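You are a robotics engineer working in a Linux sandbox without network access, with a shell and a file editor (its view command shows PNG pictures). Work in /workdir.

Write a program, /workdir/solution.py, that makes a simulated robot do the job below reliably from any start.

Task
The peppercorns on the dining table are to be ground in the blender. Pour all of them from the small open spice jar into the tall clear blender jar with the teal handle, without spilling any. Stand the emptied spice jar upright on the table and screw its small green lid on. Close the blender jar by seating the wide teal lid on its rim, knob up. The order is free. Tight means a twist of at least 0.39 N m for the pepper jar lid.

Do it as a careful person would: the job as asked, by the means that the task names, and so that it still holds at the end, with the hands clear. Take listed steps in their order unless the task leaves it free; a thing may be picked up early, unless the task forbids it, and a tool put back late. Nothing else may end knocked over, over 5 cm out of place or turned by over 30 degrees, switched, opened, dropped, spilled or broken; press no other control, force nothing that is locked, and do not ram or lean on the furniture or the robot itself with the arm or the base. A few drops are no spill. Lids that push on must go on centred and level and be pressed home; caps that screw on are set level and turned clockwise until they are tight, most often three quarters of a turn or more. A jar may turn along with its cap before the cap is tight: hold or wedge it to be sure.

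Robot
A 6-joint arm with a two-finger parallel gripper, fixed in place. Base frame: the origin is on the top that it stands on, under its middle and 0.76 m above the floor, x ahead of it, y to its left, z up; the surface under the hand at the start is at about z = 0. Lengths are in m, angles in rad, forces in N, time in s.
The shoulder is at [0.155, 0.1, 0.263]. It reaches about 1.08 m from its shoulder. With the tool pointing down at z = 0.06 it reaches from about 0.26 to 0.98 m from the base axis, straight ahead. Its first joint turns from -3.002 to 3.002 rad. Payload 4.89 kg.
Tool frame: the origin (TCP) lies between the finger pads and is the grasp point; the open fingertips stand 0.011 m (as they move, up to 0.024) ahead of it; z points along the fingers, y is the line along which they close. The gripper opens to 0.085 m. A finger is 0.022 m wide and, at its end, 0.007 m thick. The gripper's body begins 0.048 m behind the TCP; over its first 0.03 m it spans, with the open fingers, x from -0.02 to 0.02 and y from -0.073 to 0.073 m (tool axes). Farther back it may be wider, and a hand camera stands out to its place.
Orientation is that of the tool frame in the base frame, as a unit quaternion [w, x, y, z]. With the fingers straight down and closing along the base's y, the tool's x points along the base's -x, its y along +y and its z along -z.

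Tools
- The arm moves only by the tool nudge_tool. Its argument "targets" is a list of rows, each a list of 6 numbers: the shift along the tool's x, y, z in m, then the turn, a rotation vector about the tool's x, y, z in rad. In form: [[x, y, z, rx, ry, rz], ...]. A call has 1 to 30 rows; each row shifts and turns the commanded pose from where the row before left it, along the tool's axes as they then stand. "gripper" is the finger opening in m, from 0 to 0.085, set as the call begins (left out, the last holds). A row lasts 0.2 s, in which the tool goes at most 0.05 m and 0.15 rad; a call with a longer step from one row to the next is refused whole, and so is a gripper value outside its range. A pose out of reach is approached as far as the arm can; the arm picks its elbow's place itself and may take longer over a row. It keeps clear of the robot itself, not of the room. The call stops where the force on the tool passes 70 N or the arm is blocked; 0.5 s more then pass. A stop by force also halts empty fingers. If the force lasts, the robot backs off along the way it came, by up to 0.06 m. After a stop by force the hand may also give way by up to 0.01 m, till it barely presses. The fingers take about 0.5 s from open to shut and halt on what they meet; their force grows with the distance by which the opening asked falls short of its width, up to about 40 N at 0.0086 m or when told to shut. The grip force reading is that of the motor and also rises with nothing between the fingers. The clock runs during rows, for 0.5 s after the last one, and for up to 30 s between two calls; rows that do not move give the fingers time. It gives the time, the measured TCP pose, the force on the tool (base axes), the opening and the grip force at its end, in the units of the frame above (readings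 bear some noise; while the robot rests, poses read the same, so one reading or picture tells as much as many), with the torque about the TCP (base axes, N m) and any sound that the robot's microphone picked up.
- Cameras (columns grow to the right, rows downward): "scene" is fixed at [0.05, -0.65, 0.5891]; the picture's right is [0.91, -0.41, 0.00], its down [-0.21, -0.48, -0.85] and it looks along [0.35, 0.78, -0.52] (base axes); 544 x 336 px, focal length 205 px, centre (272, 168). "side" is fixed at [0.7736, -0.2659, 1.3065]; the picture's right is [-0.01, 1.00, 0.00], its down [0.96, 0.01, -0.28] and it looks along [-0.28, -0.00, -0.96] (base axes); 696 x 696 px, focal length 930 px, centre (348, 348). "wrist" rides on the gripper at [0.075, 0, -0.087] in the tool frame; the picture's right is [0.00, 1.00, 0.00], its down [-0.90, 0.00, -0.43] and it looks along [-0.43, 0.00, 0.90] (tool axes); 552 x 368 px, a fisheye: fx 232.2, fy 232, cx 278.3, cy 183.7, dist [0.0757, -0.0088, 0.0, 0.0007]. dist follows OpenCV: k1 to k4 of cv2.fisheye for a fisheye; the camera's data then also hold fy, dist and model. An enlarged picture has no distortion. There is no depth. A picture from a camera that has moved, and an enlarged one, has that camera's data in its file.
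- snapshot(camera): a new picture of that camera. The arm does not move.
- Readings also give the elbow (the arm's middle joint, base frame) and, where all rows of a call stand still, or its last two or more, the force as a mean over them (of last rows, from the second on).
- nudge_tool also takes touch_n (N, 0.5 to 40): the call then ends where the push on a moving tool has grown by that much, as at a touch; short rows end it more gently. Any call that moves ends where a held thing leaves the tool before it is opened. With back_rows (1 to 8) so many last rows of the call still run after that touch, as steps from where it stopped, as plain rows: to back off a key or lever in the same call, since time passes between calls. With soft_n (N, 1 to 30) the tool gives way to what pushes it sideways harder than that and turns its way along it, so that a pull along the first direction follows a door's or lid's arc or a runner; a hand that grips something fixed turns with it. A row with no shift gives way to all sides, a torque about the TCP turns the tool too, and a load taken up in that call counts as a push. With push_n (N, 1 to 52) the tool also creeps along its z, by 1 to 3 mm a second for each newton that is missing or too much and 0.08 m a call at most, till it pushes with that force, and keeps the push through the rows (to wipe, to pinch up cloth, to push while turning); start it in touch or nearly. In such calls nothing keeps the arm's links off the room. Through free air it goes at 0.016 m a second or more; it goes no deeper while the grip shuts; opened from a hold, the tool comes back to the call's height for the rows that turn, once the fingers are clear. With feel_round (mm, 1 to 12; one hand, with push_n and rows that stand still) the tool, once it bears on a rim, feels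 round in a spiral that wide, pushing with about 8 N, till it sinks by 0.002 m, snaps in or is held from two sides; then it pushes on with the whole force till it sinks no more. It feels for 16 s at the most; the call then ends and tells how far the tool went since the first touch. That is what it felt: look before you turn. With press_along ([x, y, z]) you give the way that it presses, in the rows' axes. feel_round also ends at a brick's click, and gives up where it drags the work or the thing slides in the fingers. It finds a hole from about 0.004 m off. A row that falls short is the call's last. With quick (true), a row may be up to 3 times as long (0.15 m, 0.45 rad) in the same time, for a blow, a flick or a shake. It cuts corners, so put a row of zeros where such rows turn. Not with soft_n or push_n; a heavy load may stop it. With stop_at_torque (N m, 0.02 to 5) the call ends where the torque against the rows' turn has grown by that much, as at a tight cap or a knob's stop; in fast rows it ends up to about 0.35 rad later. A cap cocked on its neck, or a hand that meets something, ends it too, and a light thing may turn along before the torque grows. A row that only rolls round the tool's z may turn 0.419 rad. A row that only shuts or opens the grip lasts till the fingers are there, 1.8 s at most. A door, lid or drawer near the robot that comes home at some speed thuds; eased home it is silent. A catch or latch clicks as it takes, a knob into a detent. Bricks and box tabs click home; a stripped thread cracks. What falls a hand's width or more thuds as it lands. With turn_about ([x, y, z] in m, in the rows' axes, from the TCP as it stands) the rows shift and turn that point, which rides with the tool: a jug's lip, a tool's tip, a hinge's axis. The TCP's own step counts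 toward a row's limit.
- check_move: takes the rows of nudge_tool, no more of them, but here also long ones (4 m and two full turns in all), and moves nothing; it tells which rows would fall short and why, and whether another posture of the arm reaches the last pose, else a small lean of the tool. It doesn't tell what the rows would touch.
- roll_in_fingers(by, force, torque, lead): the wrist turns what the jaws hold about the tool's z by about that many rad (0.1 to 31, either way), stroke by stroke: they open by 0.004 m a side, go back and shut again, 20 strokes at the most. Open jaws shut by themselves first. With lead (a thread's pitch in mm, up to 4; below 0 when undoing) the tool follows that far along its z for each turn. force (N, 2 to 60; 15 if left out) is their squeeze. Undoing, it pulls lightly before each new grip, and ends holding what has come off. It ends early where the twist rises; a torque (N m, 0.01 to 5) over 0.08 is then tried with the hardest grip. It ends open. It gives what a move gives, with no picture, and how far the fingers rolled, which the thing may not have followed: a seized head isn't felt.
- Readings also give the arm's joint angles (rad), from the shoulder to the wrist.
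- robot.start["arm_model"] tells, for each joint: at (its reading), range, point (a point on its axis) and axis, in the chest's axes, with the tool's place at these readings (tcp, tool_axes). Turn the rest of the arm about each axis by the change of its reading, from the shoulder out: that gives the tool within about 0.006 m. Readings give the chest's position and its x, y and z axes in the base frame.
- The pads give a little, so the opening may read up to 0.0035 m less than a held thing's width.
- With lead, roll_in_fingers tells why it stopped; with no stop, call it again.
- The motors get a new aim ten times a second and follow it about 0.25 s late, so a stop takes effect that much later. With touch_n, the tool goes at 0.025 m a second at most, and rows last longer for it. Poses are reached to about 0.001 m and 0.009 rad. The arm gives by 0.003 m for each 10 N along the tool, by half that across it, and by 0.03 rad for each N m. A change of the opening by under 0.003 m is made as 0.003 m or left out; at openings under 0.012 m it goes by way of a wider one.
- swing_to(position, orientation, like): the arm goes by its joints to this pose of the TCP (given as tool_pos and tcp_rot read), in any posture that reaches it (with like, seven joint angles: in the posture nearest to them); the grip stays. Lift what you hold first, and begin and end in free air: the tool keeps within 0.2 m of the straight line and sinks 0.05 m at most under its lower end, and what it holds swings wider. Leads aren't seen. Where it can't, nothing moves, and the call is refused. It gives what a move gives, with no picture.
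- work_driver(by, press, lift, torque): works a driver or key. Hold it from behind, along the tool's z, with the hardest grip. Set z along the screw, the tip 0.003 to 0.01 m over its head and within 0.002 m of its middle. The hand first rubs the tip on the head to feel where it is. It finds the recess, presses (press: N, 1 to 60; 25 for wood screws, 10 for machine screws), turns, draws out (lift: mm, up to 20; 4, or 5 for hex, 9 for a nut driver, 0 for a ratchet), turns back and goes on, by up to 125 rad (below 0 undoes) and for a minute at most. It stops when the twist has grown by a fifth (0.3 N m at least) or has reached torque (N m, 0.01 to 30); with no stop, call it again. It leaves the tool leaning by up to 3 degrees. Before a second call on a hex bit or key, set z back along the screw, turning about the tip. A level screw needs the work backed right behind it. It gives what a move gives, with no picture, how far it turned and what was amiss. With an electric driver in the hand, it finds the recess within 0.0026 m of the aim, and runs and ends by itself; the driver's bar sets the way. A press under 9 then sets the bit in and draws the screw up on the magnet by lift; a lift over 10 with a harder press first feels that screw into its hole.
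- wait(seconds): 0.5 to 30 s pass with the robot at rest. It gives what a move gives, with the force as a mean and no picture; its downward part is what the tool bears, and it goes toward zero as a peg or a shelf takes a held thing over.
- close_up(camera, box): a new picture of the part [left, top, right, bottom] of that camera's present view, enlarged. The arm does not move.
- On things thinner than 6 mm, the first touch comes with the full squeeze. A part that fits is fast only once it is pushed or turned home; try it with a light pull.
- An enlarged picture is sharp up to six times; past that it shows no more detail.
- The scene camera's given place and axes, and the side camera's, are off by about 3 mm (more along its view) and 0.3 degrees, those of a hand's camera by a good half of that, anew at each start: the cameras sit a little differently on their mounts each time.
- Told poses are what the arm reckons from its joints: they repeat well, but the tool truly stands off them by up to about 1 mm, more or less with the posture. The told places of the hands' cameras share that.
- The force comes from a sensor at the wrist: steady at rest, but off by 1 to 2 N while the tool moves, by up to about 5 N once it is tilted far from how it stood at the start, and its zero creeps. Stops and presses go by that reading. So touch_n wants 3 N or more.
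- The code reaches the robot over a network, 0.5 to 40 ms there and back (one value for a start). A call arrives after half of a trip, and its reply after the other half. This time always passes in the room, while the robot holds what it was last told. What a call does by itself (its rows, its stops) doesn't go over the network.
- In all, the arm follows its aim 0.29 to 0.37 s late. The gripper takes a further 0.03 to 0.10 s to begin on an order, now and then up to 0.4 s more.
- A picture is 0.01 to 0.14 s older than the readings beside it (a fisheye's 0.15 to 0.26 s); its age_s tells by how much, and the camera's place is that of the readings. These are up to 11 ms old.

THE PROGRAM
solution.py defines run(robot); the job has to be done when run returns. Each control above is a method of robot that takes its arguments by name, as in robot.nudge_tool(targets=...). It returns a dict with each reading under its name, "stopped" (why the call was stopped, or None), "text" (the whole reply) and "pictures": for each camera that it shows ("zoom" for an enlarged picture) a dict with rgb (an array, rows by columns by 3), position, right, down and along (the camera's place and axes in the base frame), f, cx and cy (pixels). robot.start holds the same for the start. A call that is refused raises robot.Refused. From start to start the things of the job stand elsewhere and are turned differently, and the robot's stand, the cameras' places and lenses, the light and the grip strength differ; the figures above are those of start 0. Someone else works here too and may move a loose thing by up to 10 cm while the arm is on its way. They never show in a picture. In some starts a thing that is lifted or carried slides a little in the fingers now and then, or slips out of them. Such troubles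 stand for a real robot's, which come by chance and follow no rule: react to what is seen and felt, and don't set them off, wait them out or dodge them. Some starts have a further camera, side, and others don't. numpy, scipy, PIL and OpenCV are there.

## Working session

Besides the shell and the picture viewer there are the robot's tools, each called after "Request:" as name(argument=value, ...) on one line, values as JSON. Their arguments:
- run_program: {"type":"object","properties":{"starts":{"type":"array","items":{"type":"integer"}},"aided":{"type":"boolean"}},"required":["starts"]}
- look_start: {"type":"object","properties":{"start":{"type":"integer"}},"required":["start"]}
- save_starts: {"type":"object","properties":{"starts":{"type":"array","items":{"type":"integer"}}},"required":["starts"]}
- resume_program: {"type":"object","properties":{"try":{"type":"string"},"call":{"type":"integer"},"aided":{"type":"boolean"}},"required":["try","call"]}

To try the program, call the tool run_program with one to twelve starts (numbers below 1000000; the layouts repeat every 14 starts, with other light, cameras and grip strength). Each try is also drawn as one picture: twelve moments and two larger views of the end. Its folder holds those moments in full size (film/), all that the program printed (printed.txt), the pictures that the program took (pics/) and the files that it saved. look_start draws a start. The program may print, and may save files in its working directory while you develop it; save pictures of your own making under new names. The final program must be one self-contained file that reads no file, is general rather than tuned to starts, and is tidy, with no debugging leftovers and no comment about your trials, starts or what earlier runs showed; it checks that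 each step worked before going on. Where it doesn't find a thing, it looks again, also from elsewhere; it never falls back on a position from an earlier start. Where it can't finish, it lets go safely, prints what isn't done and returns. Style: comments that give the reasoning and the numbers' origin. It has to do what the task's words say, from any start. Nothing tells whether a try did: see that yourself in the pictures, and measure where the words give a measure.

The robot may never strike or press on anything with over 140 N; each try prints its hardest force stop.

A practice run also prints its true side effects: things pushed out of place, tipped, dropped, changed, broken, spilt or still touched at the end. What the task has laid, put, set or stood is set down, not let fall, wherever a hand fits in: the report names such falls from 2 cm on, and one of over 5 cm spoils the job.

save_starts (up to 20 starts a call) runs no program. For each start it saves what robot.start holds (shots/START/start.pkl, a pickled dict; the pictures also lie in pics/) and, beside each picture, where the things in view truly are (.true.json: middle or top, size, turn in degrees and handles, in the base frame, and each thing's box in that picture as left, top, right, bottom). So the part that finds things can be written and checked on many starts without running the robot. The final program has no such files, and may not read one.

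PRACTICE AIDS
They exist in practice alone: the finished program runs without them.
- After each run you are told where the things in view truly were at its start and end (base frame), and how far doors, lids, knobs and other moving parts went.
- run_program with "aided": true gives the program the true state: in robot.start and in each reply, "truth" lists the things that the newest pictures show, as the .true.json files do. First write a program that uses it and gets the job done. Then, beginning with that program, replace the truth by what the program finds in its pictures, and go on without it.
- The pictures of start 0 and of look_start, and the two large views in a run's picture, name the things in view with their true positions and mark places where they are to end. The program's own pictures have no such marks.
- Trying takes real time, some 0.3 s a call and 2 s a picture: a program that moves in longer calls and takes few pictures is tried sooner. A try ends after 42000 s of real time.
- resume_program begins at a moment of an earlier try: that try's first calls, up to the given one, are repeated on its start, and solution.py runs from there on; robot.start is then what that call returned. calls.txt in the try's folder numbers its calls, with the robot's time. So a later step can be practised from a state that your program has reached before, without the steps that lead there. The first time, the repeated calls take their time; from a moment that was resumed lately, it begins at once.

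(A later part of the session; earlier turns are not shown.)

View /workdir/tmp/a.jpg

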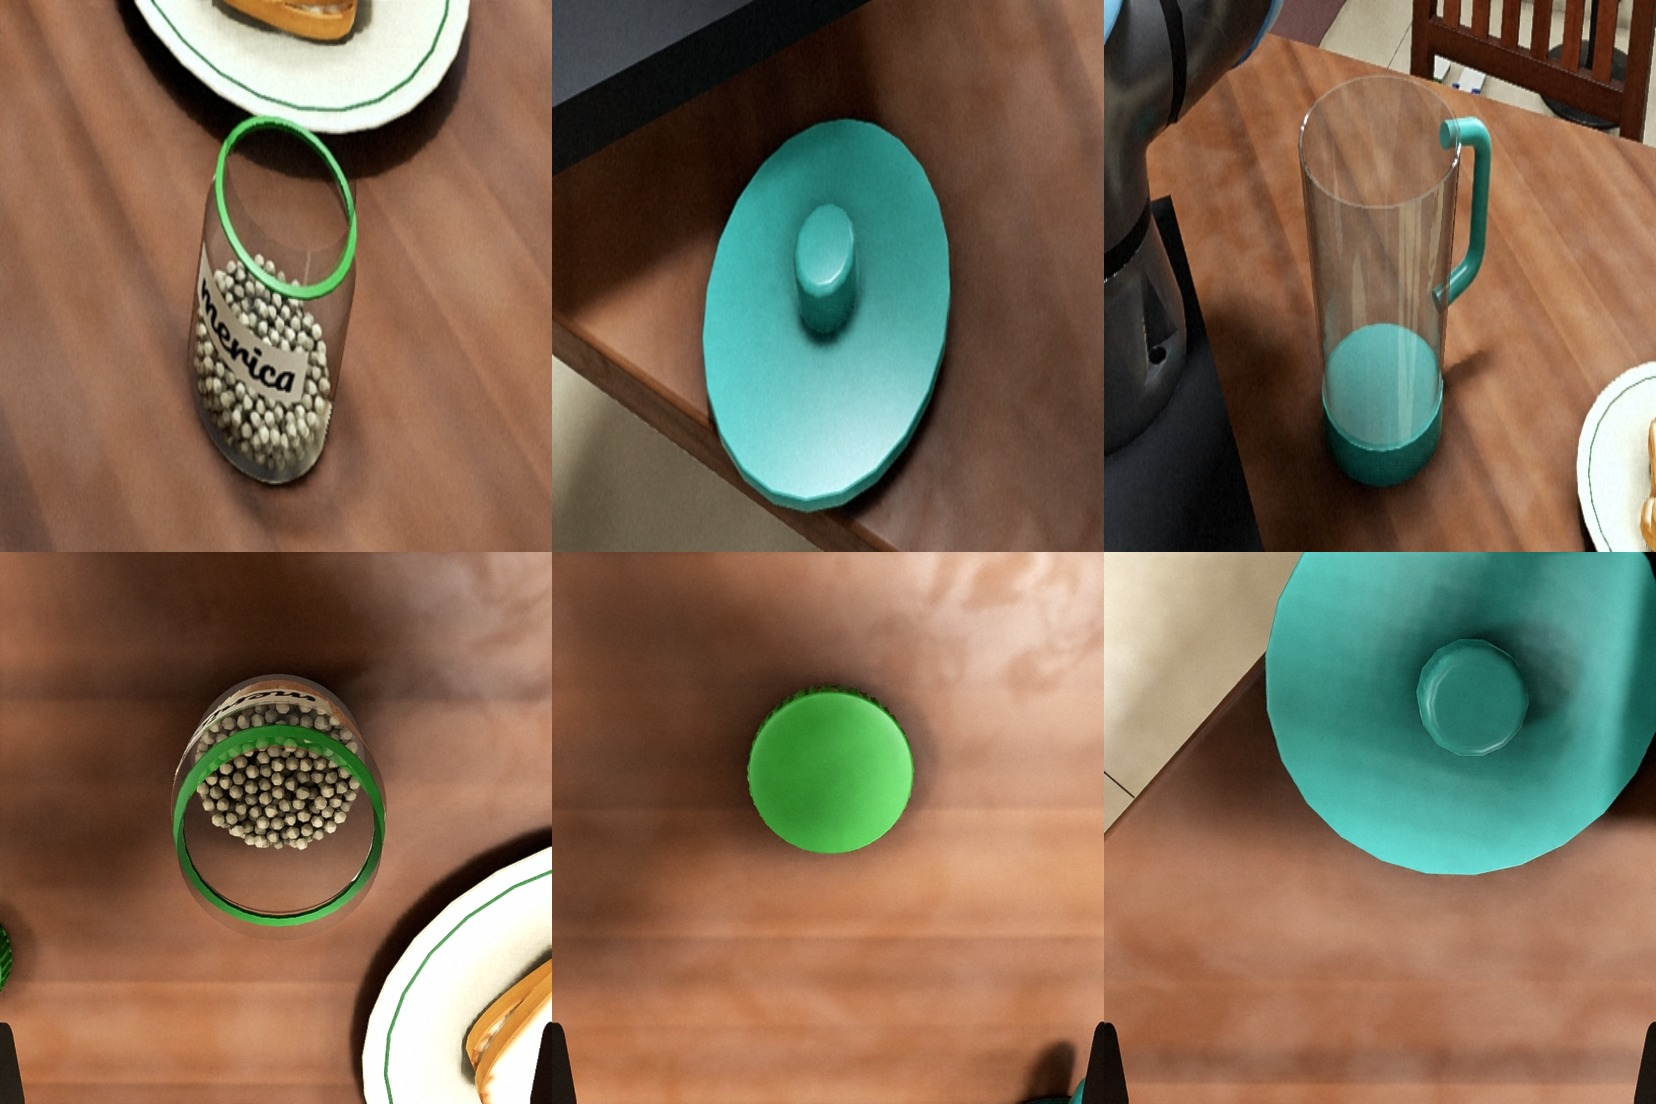

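View /workdir/runs/002_start0/film.png

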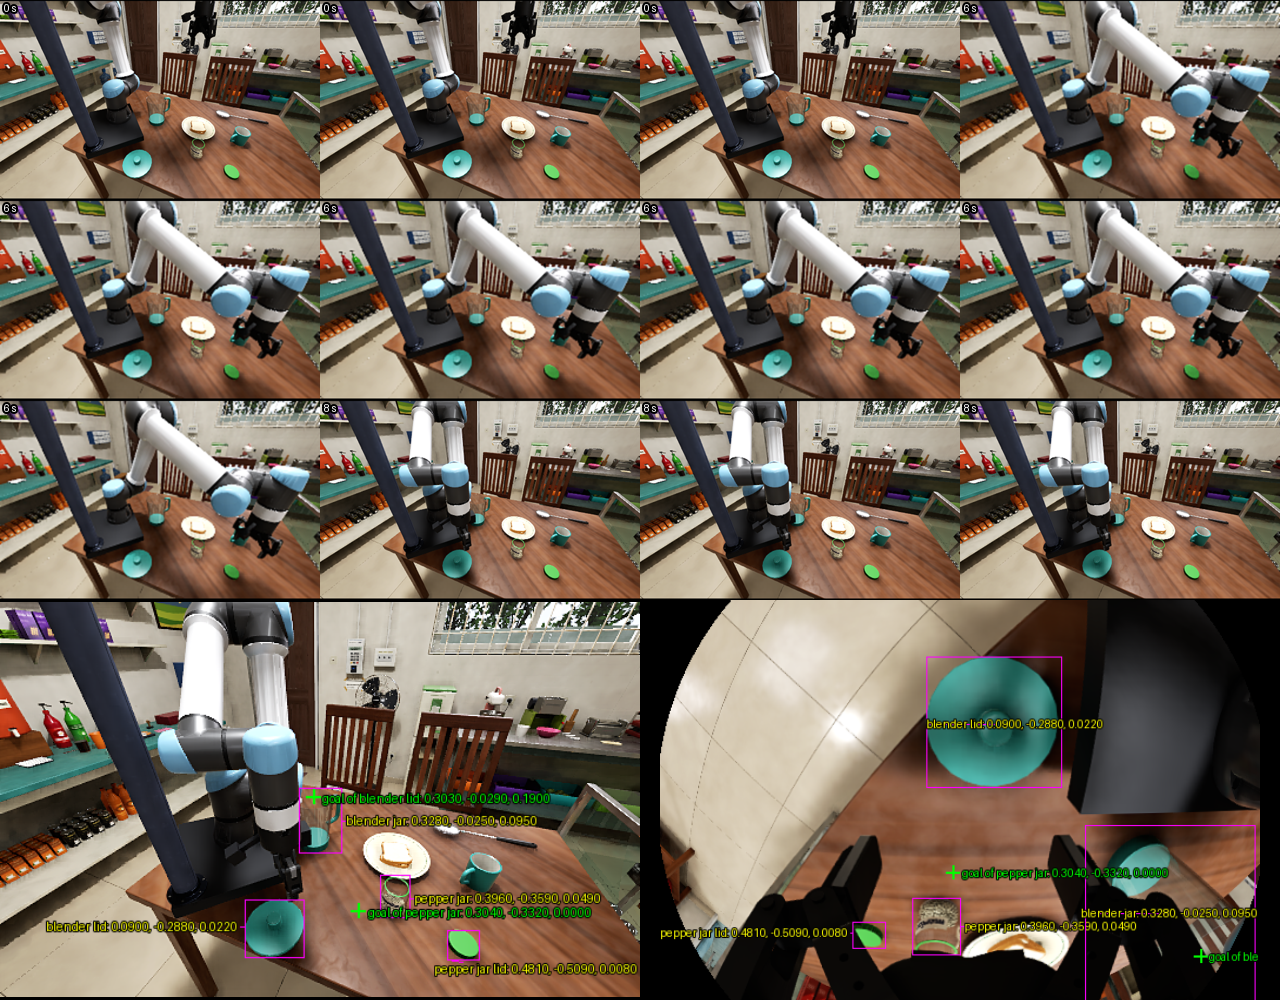

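```bash
cd /workdir && mkdir -p dev && cat > dev/base.py <<'EOF'
import numpy as np, time, pickle, cv2
from scipy.spatial.transform import Rotation as Rot
np.set_printoptions(precision=4,suppress=True,linewidth=200)
def rot_of(r):
    w,x,y,z=r['tcp_rot']; return Rot.from_quat([x,y,z,w]).as_matrix()
def rv(v): return Rot.from_rotvec(v).as_matrix()
def down(yaw):
    return rv([0,0,yaw])@np.diag([-1.,1,-1])
def slant(az,pitch):
    "tool pointing along azimuth az, pitch below level, camera on top"
    z=np.array([np.cos(az)*np.cos(pitch),np.sin(az)*np.cos(pitch),-np.sin(pitch)])
    x=np.array([np.cos(az)*np.sin(pitch),np.sin(az)*np.sin(pitch),np.cos(pitch)])
    return np.column_stack([x,np.cross(z,x),z])
class Kin:
    def __init__(s,start):
        m=start['arm_model']; c=np.array(start['chest position'])
        s.idx=[i for i,a in enumerate(m['axis']) if np.linalg.norm(a)>0.5]
        s.q0=np.array(m['at'])[s.idx]; s.lim=np.array(m['range'])[s.idx]
        s.pt=np.array(m['point'])[s.idx]+c; s.ax=np.array(m['axis'])[s.idx]
        s.ax/=np.linalg.norm(s.ax,axis=1)[:,None]
        s.p0=np.array(m['tcp'])+c; s.R0=Rot.from_matrix(np.array(m['tool_axes']).T).as_matrix()
    def fk(s,q):
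        R=np.eye(3); t=np.zeros(3); pts=[]; axs=[]
        for i in range(6):
            pts.append(R@s.pt[i]+t); axs.append(R@s.ax[i])
            Ri=cv2.Rodrigues(s.ax[i]*(q[i]-s.q0[i]))[0]
            t=t+R@(s.pt[i]-Ri@s.pt[i]); R=R@Ri
        return R@s.p0+t,R@s.R0,np.array(pts),np.array(axs)
    def ik(s,p,R,q):
        q=np.array(q,float)
        for it in range(40):
            p1,R1,pts,axs=s.fk(q)
            e=np.r_[p-p1,cv2.Rodrigues(R@R1.T)[0].ravel()]
            if np.abs(e).max()<1e-4: return q
            J=np.vstack([np.cross(axs,p1-pts).T,axs.T])
            d=np.linalg.solve(J.T@J+1e-5*np.eye(6),J.T@e)
            q+=d*min(1,0.4/np.abs(d).max())
        return None
class A:
    def __init__(s,robot):
        s.robot=robot; s.r=robot.start
        s.kin=Kin(robot.start) if 'arm_model' in robot.start else None
    @property
    def p(s): return np.array(s.r['tool_pos'])
    @property
    def R(s): return rot_of(s.r)
    def rows(s,way,v=0.045,w=0.14):
        p0,R0=s.p,s.R; rows=[]
        for p,R in way:
            p=np.array(p,float)
            r=Rot.from_matrix(R0.T@R).as_rotvec()
            n=int(max(1,np.ceil(np.linalg.norm(p-p0)/v),np.ceil(np.linalg.norm(r)/w)))
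            for i in range(n):
                rows.append([float(x) for x in list((R0@rv(r*i/n)).T@(p-p0)/n)+list(r/n)])
            p0,R0=p,R
        return rows
    def go(s,p,R,v=0.045,w=0.14,**kw): return s.way([(p,R)],v,w,**kw)
    def way(s,way,v=0.045,w=0.14,**kw):
        rows=s.rows(way,v,w)
        for i in range(0,len(rows),30):
            s.r=s.robot.nudge_tool(targets=rows[i:i+30],**kw)
            if s.r['stopped']: break
        p,R=way[-1]
        print('t=%.1f'%s.r['clock'],'aim',np.array(p),'err mm',np.round((s.p-p)*1000,1),'rot',np.round(Rot.from_matrix(s.R@R.T).as_rotvec(),3),'F',s.r['wrist_force'],'T',s.r['ft_torque'],'w',s.r['gripper_width'],'q',s.r['joint angles'],s.r['stopped'])
        return s.r
    def call(s,name,**kw):
        s.r=getattr(s.robot,name)(**kw); print('>>',name,{k:v for k,v in kw.items() if k!='targets'}); print('   '+' | '.join(l for l in s.r['text'].split('\n') if not l.startswith(('chest','elbow','joints allow'))))
        return s.r
    def truth(s,name):
        for t in s.r['truth']:
            if t['name']==name: return t
    def snap(s,name,cam='wrist'):
        r=s.robot.snapshot(camera=cam); save(name,r['pictures'][cam]); s.r['truth']=r.get('truth'); return r['pictures'][cam]
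    def zoom(s,name,cam,p,h):
        if cam=='wrist':
            pos=s.p+s.R@np.array([0.075,0,-0.087]); d=s.R.T@(np.array(p)-pos)
            x,y,z=d[1],d@[-0.9028,0,-0.43],d@[-0.43,0,0.9028]
            th=np.arctan2(np.hypot(x,y),z); k=232.2*th*(1+0.0757*th**2)/np.hypot(x,y)
            u,v=278.3+k*x,183.7+k*y; hh=232*h/np.linalg.norm(d)
            box=[int(max(0,u-hh)),int(max(0,v-hh)),int(min(552,u+hh)),int(min(368,v+hh))]
        else: box=box_of(s.pics[cam],p,h)
        r=s.robot.close_up(camera=cam,box=box); save(name,r['pictures']['zoom']); return r['pictures']['zoom']
def save(name,pic):
    cv2.imwrite(name+'.png',pic['rgb'][:,:,::-1])
    pickle.dump({k:pic[k] for k in pic},open(name+'.pkl','wb'))
def box_of(pic,p,h):
    d=np.array(p)-pic['position']; z=d@pic['along']
    u=pic['cx']+pic['f']*(d@pic['right'])/z; v=pic['cy']+pic['f']*(d@pic['down'])/z
    k=pic['f']*h/z
    return [int(u-k),int(v-k),int(u+k),int(v+k)]
EOF
cat > dev/e1.py <<'EOF'
def run(robot):
    a=A(robot); a.pics=robot.start['pictures']
    bl=np.array(a.truth('blender jar rim')['top']); lid=np.array(a.truth('blender lid')['centre'])
    jar=np.array(a.truth('pepper jar')['centre'])
    # level view of the jar
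    az=np.arctan2(-jar[1],0.06-jar[0])-0.5
    R=slant(az,0.15); u=np.array([np.cos(az),np.sin(az),0])
    a.go(jar-0.1*u+[0,0,0.3],down(az+np.pi) if False else down(0))
    a.go(jar-0.1*u+[0,0,0.3],down(az+np.pi-2*np.pi))
    a.go(jar-0.1*u+[0,0,0.3],R)
    a.go(jar-0.12*u+[0,0,0.04],R)
    a.snap('s_jar'); a.zoom('z_jar','wrist',jar,0.07); a.zoom('z_lid','wrist',lid,0.09); a.zoom('z_bl','wrist',bl-[0,0,0.09],0.13)
    a.snap('sc1','scene')
    a.go(jar-0.1*u+[0,0,0.3],R)
    a.go(np.array([0.4,-0.35,0.3]),down(-0.8))
    for ang in np.linspace(-0.8,-1.6,9):
        a.go(np.array([0.06+0.33*np.cos(ang),0.33*np.sin(ang),0.25]),down(ang+0.4))
        a.snap('sc','scene'); print(a.truth('blender jar rim'),a.truth('blender jar')['tilt'])
    a.zoom('z_sh','side',bl,0.2)
EOF
cat dev/base.py dev/e1.py > solution.py
```

```text
(no output)
```

Request:
run_program(starts=[0,12], aided=true)

```text
start 0: the program ran to its end; ended at 24 s after 30 calls; force stops 0; side effects: none; picture: runs/003_start0/film.png
truly, at the start (base frame, m): pepper jar middle [0.396, -0.359, 0.049], turned -67.0 degrees; blender jar middle [0.328, -0.024, 0.095], turned 8.0 degrees; dining table top [0.304, -0.332, 0.0], turned 135.0 degrees; blender lid middle [0.09, -0.288, 0.022], turned -129.0 degrees; blender jar rim top [0.303, -0.028, 0.19], turned 8.0 degrees
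truly, at the end (base frame, m): pepper jar middle [0.396, -0.359, 0.049], turned -67.0 degrees; blender jar middle [0.328, -0.024, 0.095], turned 8.0 degrees; dining table top [0.304, -0.332, 0.0], turned 135.0 degrees; blender lid middle [0.09, -0.288, 0.022], turned -129.0 degrees; blender jar rim top [0.303, -0.028, 0.19], turned 8.0 degrees
0.003] F [0.7, -0.5, 0.3] T [0.08, 0.1, 0.01] w 0.0852 q [-1.218, -0.367, 0.0, 2.381, 2.014, 1.569, -0.815] None
{'name': 'blender jar rim', 'top': [0.303, -0.028, 0.19], 'size': [0.14, 0.14], 'yaw': 8.0} 0
t=17.4 aim [ 0.2651 -0.2585  0.25  ] err mm [0.5 0.1 0.7] rot [ 0.002 -0.    -0.001] F [0.7, 0.2, -0.2] T [0.0, 0.09, 0.01] w 0.0852 q [-1.319, -0.368, 0.0, 2.379, 2.009, 1.569, -0.819] None
{'name': 'blender jar rim', 'top': [0.303, -0.028, 0.19], 'size': [0.14, 0.14], 'yaw': 8.0} 0
t=18.3 aim [ 0.2383 -0.2777  0.25  ] err mm [-0.9 -0.2  0. ] rot [-0.004  0.001  0.001] F [0.3, 0.6, -0.4] T [-0.06, 0.07, -0.02] w 0.0852 q [-1.419, -0.372, 0.0, 2.384, 2.018, 1.573, -0.822] None
{'name': 'blender jar rim', 'top': [0.303, -0.028, 0.19], 'size': [0.14, 0.14], 'yaw': 8.0} 0
t=19.2 aim [ 0.2097 -0.2941  0.25  ] err mm [0.5 0.3 0.1] rot [ 0.002 -0.005 -0.002] F [0.5, 0.2, -0.4] T [-0.02, 0.08, 0.0] w 0.0852 q [-1.52, -0.367, 0.0, 2.379, 2.009, 1.567, -0.817] None
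{'name': 'blender jar rim', 'top': [0.303, -0.028, 0.19], 'size': [0.14, 0.14], 'yaw': 8.0} 0
t=20.1 aim [ 0.1796 -0.3076  0.25  ] err mm [-0.6 -0.   0.1] rot [-0.     0.004  0.003] F [1.2, 0.0, 0.1] T [0.01, 0.16, 0.0] w 0.0852 q [-1.616, -0.368, 0.0, 2.381, 2.014, 1.574, -0.822] None
{'name': 'blender jar rim', 'top': [0.303, -0.028, 0.19], 'size': [0.14, 0.14], 'yaw': 8.0} 0
t=21.0 aim [ 0.1483 -0.318   0.25  ] err mm [ 0.6 -0.3  0.1] rot [ 0.  0. -0.] F [0.8, -0.3, 0.1] T [0.06, 0.13, -0.01] w 0.0852 q [-1.716, -0.367, 0.0, 2.381, 2.014, 1.571, -0.815] None
{'name': 'blender jar rim', 'top': [0.303, -0.028, 0.19], 'size': [0.14, 0.14], 'yaw': 8.0} 0
t=21.9 aim [ 0.1161 -0.3252  0.25  ] err mm [-0.2 -0.  -0.4] rot [-0.001 -0.002 -0.002] F [1.3, -0.1, -0.2] T [0.04, 0.19, -0.02] w 0.0852 q [-1.82, -0.368, 0.0, 2.381, 2.012, 1.569, -0.817] None
{'name': 'blender jar rim', 'top': [0.303, -0.028, 0.19], 'size': [0.14, 0.14], 'yaw': 8.0} 0
t=22.8 aim [ 0.0833 -0.3292  0.25  ] err mm [5.3 1.2 0.4] rot [-0.001 -0.002  0.022] F [0.9, -0.3, 0.0] T [0.06, 0.14, -0.02] w 0.0852 q [-1.904, -0.372, 0.0, 2.381, 2.011, 1.569, -0.829] None
{'name': 'blender jar rim', 'top': [0.303, -0.028, 0.19], 'size': [0.14, 0.14], 'yaw': 8.0} 0
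t=23.7 aim [ 0.0504 -0.3299  0.25  ] err mm [38.1  1.9  0.3] rot [0.    0.    0.113] F [0.5, -0.3, 0.0] T [0.06, 0.08, -0.03] w 0.0852 q [-1.904, -0.372, 0.0, 2.381, 2.011, 1.571, -0.819] None
{'name': 'blender jar rim', 'top': [0.303, -0.028, 0.19], 'size': [0.14, 0.14], 'yaw': 8.0} 0

start 12: the program ran to its end; ended at 22 s after 30 calls; force stops 0; side effects: blender jar was pushed out of place; blender jar is still touched; picture: runs/003_start12/film.png
truly, at the start (base frame, m): pepper jar middle [0.373, -0.346, 0.049], turned -45.0 degrees; blender jar middle [0.256, -0.104, 0.095], turned -49.0 degrees; dining table top [0.304, -0.332, 0.0], turned 135.0 degrees; blender lid middle [0.173, -0.258, 0.022], turned 51.0 degrees; blender jar rim top [0.239, -0.085, 0.19], turned -49.0 degrees
truly, at the end (base frame, m): pepper jar middle [0.373, -0.346, 0.049], turned -45.0 degrees; blender jar middle [0.256, -0.162, 0.095], turned -31.0 degrees; dining table top [0.304, -0.332, 0.0], turned 135.0 degrees; blender lid middle [0.173, -0.259, 0.022], turned 51.0 degrees; blender jar rim top [0.235, -0.149, 0.19], turned -31.0 degrees
.03, -0.04, 0.01] w 0.0853 q [-1.227, -0.368, 0.0, 2.388, 2.023, 1.562, -0.827] None
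{'name': 'blender jar rim', 'top': [0.239, -0.085, 0.19], 'size': [0.14, 0.14], 'yaw': -49.0} 0
t=15.8 aim [ 0.2651 -0.2585  0.25  ] err mm [-1.   0.1  0. ] rot [0.002 0.001 0.003] F [-0.2, 0.5, 0.0] T [-0.07, -0.02, 0.01] w 0.0853 q [-1.321, -0.368, 0.0, 2.381, 2.009, 1.571, -0.824] None
{'name': 'blender jar rim', 'top': [0.239, -0.085, 0.19], 'size': [0.14, 0.14], 'yaw': -49.0} 0
t=16.6 aim [ 0.2383 -0.2777  0.25  ] err mm [0.6 0.6 0.4] rot [-0.004  0.001 -0.003] F [0.3, 0.3, 0.2] T [-0.02, 0.05, 0.02] w 0.0853 q [-1.414, -0.37, 0.0, 2.381, 2.014, 1.573, -0.812] None
{'name': 'blender jar rim', 'top': [0.239, -0.085, 0.19], 'size': [0.14, 0.14], 'yaw': -49.0} 0
t=17.4 aim [ 0.2097 -0.2941  0.25  ] err mm [-0.2 -0.4  0.7] rot [-0.003  0.003  0.006] F [-0.1, 0.3, -0.2] T [-0.02, -0.02, 0.01] w 0.0853 q [-1.518, -0.368, 0.0, 2.381, 2.014, 1.573, -0.824] None
{'name': 'blender jar rim', 'top': [0.24, -0.096, 0.19], 'size': [0.14, 0.14], 'yaw': -46.0} 0
t=18.2 aim [ 0.1796 -0.3076  0.25  ] err mm [-0.4 -0.2 -0.6] rot [ 0.007 -0.005 -0.001] F [-0.2, 0.2, 0.1] T [-0.03, -0.03, 0.01] w 0.0853 q [-1.623, -0.363, 0.0, 2.377, 2.005, 1.566, -0.822] None
{'name': 'blender jar rim', 'top': [0.239, -0.11, 0.19], 'size': [0.14, 0.14], 'yaw': -42.0} 0
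t=19.1 aim [ 0.1483 -0.318   0.25  ] err mm [0.3 0.3 0.4] rot [-0.009 -0.    -0.   ] F [0.4, 0.2, 0.1] T [0.0, 0.06, 0.0] w 0.0853 q [-1.717, -0.374, 0.0, 2.384, 2.019, 1.569, -0.819] None
{'name': 'blender jar rim', 'top': [0.239, -0.124, 0.19], 'size': [0.14, 0.14], 'yaw': -38.0} 0
t=19.9 aim [ 0.1161 -0.3252  0.25  ] err mm [-0.3  0.2  0. ] rot [0.006 0.003 0.001] F [-0.3, 0.3, 0.1] T [-0.03, -0.03, 0.0] w 0.0853 q [-1.813, -0.365, 0.0, 2.377, 2.009, 1.576, -0.815] None
{'name': 'blender jar rim', 'top': [0.237, -0.137, 0.19], 'size': [0.14, 0.14], 'yaw': -35.0} 0
t=20.7 aim [ 0.0833 -0.3292  0.25  ] err mm [ 6.3  0.5 -0.4] rot [ 0.002 -0.004  0.013] F [0.3, 0.3, -0.1] T [-0.02, 0.04, 0.01] w 0.0853 q [-1.902, -0.367, 0.0, 2.379, 2.009, 1.567, -0.815] None
{'name': 'blender jar rim', 'top': [0.235, -0.149, 0.19], 'size': [0.14, 0.14], 'yaw': -31.0} 0
t=21.5 aim [ 0.0504 -0.3299  0.25  ] err mm [39.2  1.2 -0.4] rot [ 0.001 -0.003  0.113] F [0.4, 0.3, -0.1] T [-0.02, 0.05, 0.0] w 0.0853 q [-1.901, -0.367, 0.0, 2.379, 2.011, 1.569, -0.813] None
{'name': 'blender jar rim', 'top': [0.235, -0.149, 0.19], 'size': [0.14, 0.14], 'yaw': -31.0} 0
```

```bash
cd /workdir/runs && cat > /workdir/dev/mont.py <<'EOF'
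import sys,cv2,numpy as np
# mont.py out cols height files...
out=sys.argv[1]; cols=int(sys.argv[2]); H=int(sys.argv[3]); ims=[]
for f in sys.argv[4:]:
    im=cv2.imread(f)
    if im is None: print('missing',f); continue
    im=cv2.resize(im,(int(im.shape[1]*H/im.shape[0]),H),interpolation=cv2.INTER_AREA if H<im.shape[0] else cv2.INTER_CUBIC)
    lab='/'.join(f.split('/')[-2:])[-34:]
    cv2.putText(im,lab,(3,14),0,0.45,(0,0,0),3); cv2.putText(im,lab,(3,14),0,0.45,(0,255,255),1)
    ims.append(im)
rows=[np.hstack(ims[i:i+cols]) for i in range(0,len(ims),cols)]
W=max(r.shape[1] for r in rows)
cv2.imwrite(out,np.vstack([np.pad(r,((0,0),(0,W-r.shape[1]),(0,0))) for r in rows]),[1,88])
EOF
head -7 003_start0/printed.txt; python3 /workdir/dev/mont.py /workdir/tmp/a.jpg 3 450 003_start0/{s_jar,z_jar,z_lid,z_bl,sc1,z_sh}.png 003_start12/{z_jar,z_sh,sc}.png
```

```text
t=2.3 aim [ 0.421  -0.4558  0.349 ] err mm [-1.1 -0.2 -0.3] rot [0.004 0.002 0.   ] F [0.5, 0.3, 0.0] T [-0.05, 0.08, 0.02] w 0.0852 q [-1.134, 0.199, 0.0, 1.599, 1.794, 1.571, -1.134] None
t=5.0 aim [ 0.421  -0.4558  0.349 ] err mm [ 0.1  0.  -0.3] rot [-0.004  0.001  0.001] F [0.4, 0.6, -0.2] T [-0.09, 0.07, -0.01] w 0.0852 q [-1.133, 0.197, 0.0, 1.604, 1.805, 1.573, 0.183] None
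t=7.9 aim [ 0.421  -0.4558  0.349 ] err mm [0.5 0.1 0.2] rot [-0.003 -0.003  0.001] F [-2.2, 1.6, -4.0] T [0.72, 0.03, -0.21] w 0.0852 q [-1.187, 1.173, 0.0, 0.251, 0.009, 1.442, 0.017] None
t=10.2 aim [ 0.426  -0.4752  0.089 ] err mm [-0.7  1.  -1. ] rot [ 0.006  0.005 -0.007] F [-2.5, 1.2, -3.9] T [0.7, 0.0, -0.29] w 0.0852 q [-1.194, 1.424, 0.0, 0.414, 0.412, 1.442, 0.023] None
t=12.2 aim [ 0.421  -0.4558  0.349 ] err mm [-0.2  0.7  0.3] rot [-0.005  0.    -0.001] F [-2.6, 1.5, -4.6] T [0.79, 0.03, -0.31] w 0.0852 q [-1.189, 1.162, 0.0, 0.269, 0.017, 1.443, 0.021] None
t=15.1 aim [ 0.4  -0.35  0.3 ] err mm [-0.9 -0.3  0.1] rot [ 0.006 -0.002  0.008] F [1.0, -0.4, -0.2] T [0.05, 0.13, 0.0] w 0.0852 q [-1.082, 0.012, 0.0, 1.939, 1.948, 1.566, -0.29] None
t=16.6 aim [ 0.2899 -0.2367  0.25  ] err mm [ 0.2  0.  -0.3] rot [-0.    -0.002 -0.003] F [0.7, -0.5, 0.3] T [0.08, 0.1, 0.01] w 0.0852 q [-1.218, -0.367, 0.0, 2.381, 2.014, 1.569, -0.815] None
```

View /workdir/tmp/a.jpg

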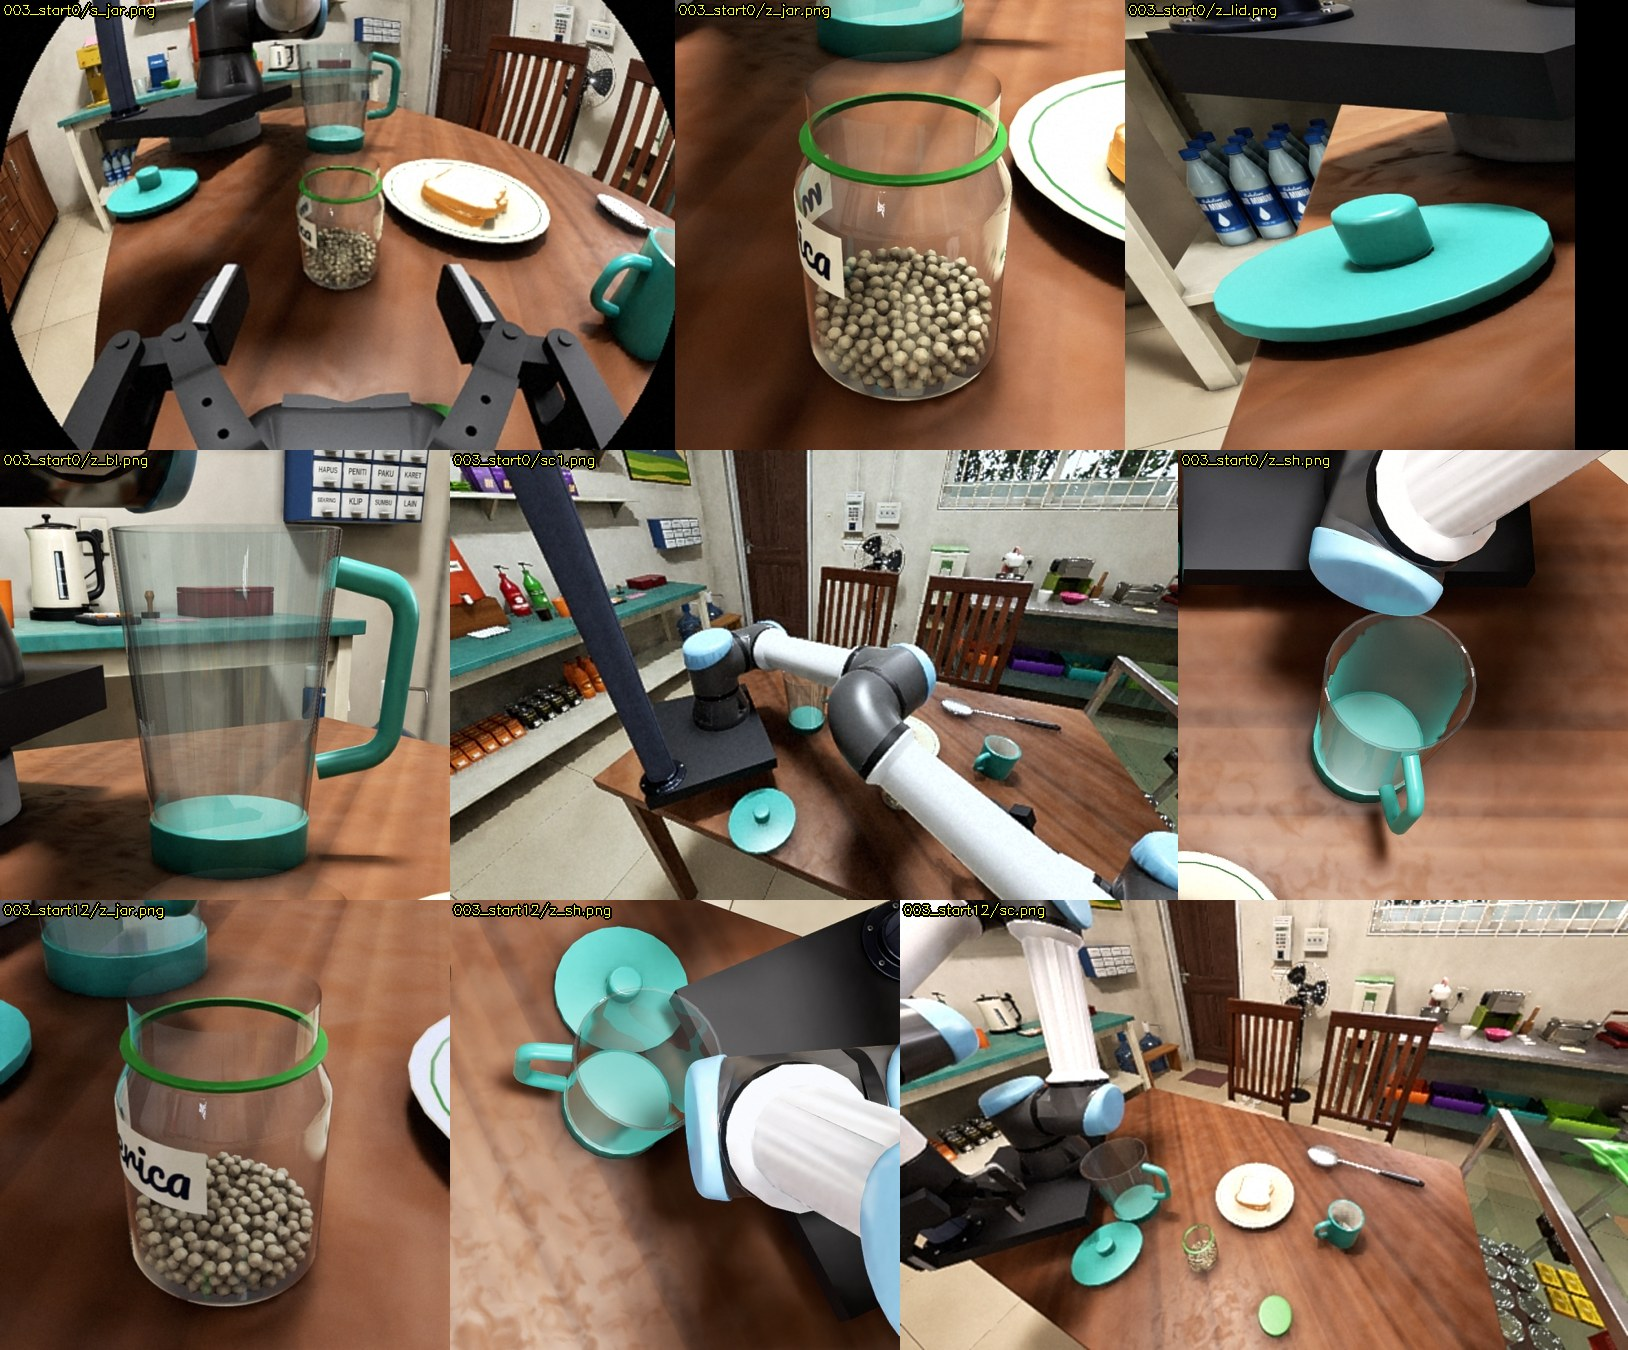

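```bash
cd /workdir && cat > dev/e2.py <<'EOF'
def run(robot):
    a=A(robot); a.pics=robot.start['pictures']
    a.go([0.42,-0.25,0.45],down(-0.6)); a.snap('survey')
    for t in a.r['truth']: print(t)
    bl=np.array(a.truth('blender jar rim')['top']); jar=np.array(a.truth('pepper jar')['centre'])
    P=np.radians(30); az=np.arctan2(-jar[1],0.06-jar[0])-0.5
    R=slant(az,P); u=np.array([np.cos(az),np.sin(az),0])
    g=np.array([jar[0],jar[1],0.058])-0.003*u
    a.go(g-0.08*R[:,2]+[0,0,0.2],R)
    a.go(g-0.08*R[:,2],R); a.snap('pre')
    a.go(g,R,v=0.015); a.snap('at')
    a.call('nudge_tool',targets=[[0]*6]*4,gripper=0.0)
    a.snap('held'); print(a.truth('pepper jar'))
    a.go(g+[0,0,0.03],R,v=0.01); a.call('wait',seconds=0.5)
    a.go(g+[0,0,0.25],R,v=0.03); a.snap('lifted'); print(a.truth('pepper jar'))
    # jar frame in the tool
    axis=R.T@[0,0,1.]; mouth=R.T@(np.array([jar[0],jar[1],0.098])-g)
    be=np.arctan2(-bl[1],0.06-bl[0]) ; be=be+2*np.pi if be<0 else be; be-=0.5
    def pose(rho):
        gam=P*np.clip(1-rho/2.6,0,1)
        Rr=slant(be,gam)@rv([0,0,rho])
        ax=Rr@axis; d=np.array([0,0,-1.])+ax[2]*ax; d/=max(np.linalg.norm(d),1e-6)
        w=np.clip(rho/1.0,0,1)
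        lip=Rr@mouth+0.027*d*w
        p=bl-lip; p[2]=0.305
        return p,Rr,np.degrees(np.arccos(ax[2])),p+lip
    p,Rr,_,_=pose(0); a.go(p,Rr); a.snap('p_0')
    for i,rho in enumerate(np.arange(1.0,3.01,0.2)):
        p,Rr,th,lip=pose(rho); print('rho',rho,'tilt',th,'lip',lip)
        a.go(p,Rr,w=0.07); a.snap('p_%02d'%i); a.zoom('ps_%02d'%i,'scene',bl+[0,0,0.0],0.2)
    a.way([pose(r)[:2] for r in np.linspace(2.8,0,8)])
    a.go(g+[0,0,0.25],R); a.go(g+[0,0,0.012],R); a.snap('back');print(a.truth('pepper jar'))
    a.go(g-[0,0,0.01],R,v=0.003,touch_n=4); 
    a.call('nudge_tool',targets=[[0]*6]*4,gripper=0.085)
    a.go(g-0.08*R[:,2],R,v=0.02); a.snap('after'); print(a.truth('pepper jar'))
    a.go(g-0.08*R[:,2]+[0,0,0.15],R)
    a.go([jar[0],jar[1],0.22],down(-1.0)); a.zoom('injar','wrist',jar,0.07)
    a.go([bl[0]+0.06,bl[1],0.3],down(0)); a.zoom('inbl','wrist',bl-[0,0,0.1],0.12)
EOF
cat dev/base.py dev/e2.py > solution.py
```

```text
(no output)
```

Request:
run_program(starts=[2], aided=true)

```text
start 2: the program ran to its end; ended at 54 s after 61 calls; force stops 0; side effects: none; picture: runs/004_start2/film.png
truly, at the start (base frame, m): pepper jar middle [0.431, -0.342, 0.049], turned 171.0 degrees; blender jar middle [0.358, 0.029, 0.095], turned 64.0 degrees; dining table top [0.339, -0.297, 0.0], turned 135.0 degrees; blender lid middle [0.217, -0.285, 0.022], turned 68.0 degrees; blender jar rim top [0.347, 0.006, 0.19], turned 64.0 degrees
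truly, at the end (base frame, m): pepper jar middle [0.431, -0.342, 0.049], turned 171.0 degrees; blender jar middle [0.358, 0.029, 0.095], turned 64.0 degrees; dining table top [0.339, -0.297, 0.0], turned 135.0 degrees; blender lid middle [0.217, -0.285, 0.022], turned 68.0 degrees; blender jar rim top [0.347, 0.006, 0.19], turned 64.0 degrees; slice of bread middle [0.615, -0.231, 0.022]; slice of bread middle [0.615, -0.232, 0.01]; melamine plate middle [0.614, -0.233, 0.012], turned 135.0 degrees
0.347  0.006  0.2553]
t=32.0 aim [0.3517 0.004  0.305 ] err mm [-0.4 -0.2  0.3] rot [ 0.004  0.003 -0.003] F [0.1, 0.1, -2.6] T [0.05, 0.23, 0.08] w 0.0675 q [-0.473, 0.463, 0.0, 1.765, 0.653, 1.562, 2.998] None
t=37.2 aim [0.3497 0.0046 0.305 ] err mm [-0.3 -0.5 -0.2] rot [ 0.002 -0.001  0.002] F [-0.2, 0.3, -1.4] T [-0.05, 0.07, 0.03] w 0.0675 q [-0.471, 0.148, 0.0, 1.874, 0.976, 1.567, 0.002] None
t=40.3 aim [ 0.432  -0.3448  0.308 ] err mm [1.2 1.4 0.4] rot [-0.003  0.002 -0.   ] F [-0.3, 0.3, -1.0] T [0.03, -0.03, 0.02] w 0.0675 q [-1.082, 0.637, 0.0, 1.162, 0.759, 1.429, 0.084] None
t=42.9 aim [ 0.432  -0.3448  0.07  ] err mm [-0.8  0.3  0.3] rot [ 0.001 -0.003 -0.002] F [0.2, 0.5, -1.2] T [0.05, 0.01, 0.06] w 0.0675 q [-1.086, 0.899, 0.0, 1.365, 1.222, 1.431, 0.077] None
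{'name': 'pepper jar', 'centre': [0.43, -0.341, 0.061], 'size': [0.068, 0.068, 0.098], 'yaw': 171.0, 'tilt': 0, 'foot_top_z': [0.011, 0.11]}
t=44.7 aim [ 0.432  -0.3448  0.048 ] err mm [ 0.2 -0.7 10.8] rot [ 0.001 -0.003 -0.002] F [0.1, 0.4, 0.6] T [-0.03, 0.0, 0.06] w 0.0675 q [-1.086, 0.918, 0.0, 1.36, 1.237, 1.431, 0.079] stopped in row 6: the force on the tool changed by as much as was asked; the commanded pose now lies on the row's line, as far along as the tool got
>> nudge_tool {'gripper': 0.085}
   clock: 46.3 | tool_pos: [0.4322, -0.3455, 0.0587] | tcp_rot: [-0.405, 0.505, 0.704, 0.293] | wrist_force: [-0.1, 0.8, -0.5] | mean force: [-0.1, 0.58, -0.34] | ft_torque: [0.0, -0.02, 0.05] | gripper_width: 0.0852 | grasp_force: 0.0 | joint angles: [-1.086, 0.918, 0.0, 1.36, 1.237, 1.431, 0.079]
t=47.7 aim [ 0.4542 -0.4105  0.098 ] err mm [-0.7 -0.6 -0.2] rot [ 0.     0.002 -0.   ] F [-0.1, 0.7, -0.8] T [0.04, 0.0, 0.03] w 0.0852 q [-1.1, 1.002, 0.0, 1.066, 1.023, 1.445, 0.075] None
{'name': 'pepper jar', 'centre': [0.431, -0.342, 0.049], 'size': [0.068, 0.068, 0.098], 'yaw': 171.0, 'tilt': 0, 'foot_top_z': [0.0, 0.098]}
t=49.1 aim [ 0.4542 -0.4105  0.248 ] err mm [0.5 0.2 0.7] rot [ 0.     0.002 -0.   ] F [0.5, 0.4, -1.1] T [0.09, 0.05, 0.1] w 0.0852 q [-1.098, 0.852, 0.0, 0.942, 0.752, 1.443, 0.075] None
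t=51.3 aim [ 0.431 -0.342  0.22 ] err mm [-0.6  0.2  0.1] rot [-0.002  0.001  0.003] F [0.5, -0.4, -0.2] T [0.06, 0.07, 0.02] w 0.0852 q [-1.014, 0.148, 0.0, 2.023, 2.171, 1.573, -0.017] None
t=53.7 aim [0.407 0.006 0.3  ] err mm [-0.4 -0.2  0. ] rot [ 0.    -0.004  0.   ] F [0.4, -0.4, 0.2] T [0.06, 0.06, 0.02] w 0.0852 q [-0.382, -0.374, 0.0, 2.248, 1.876, 1.569, -0.382] None
```

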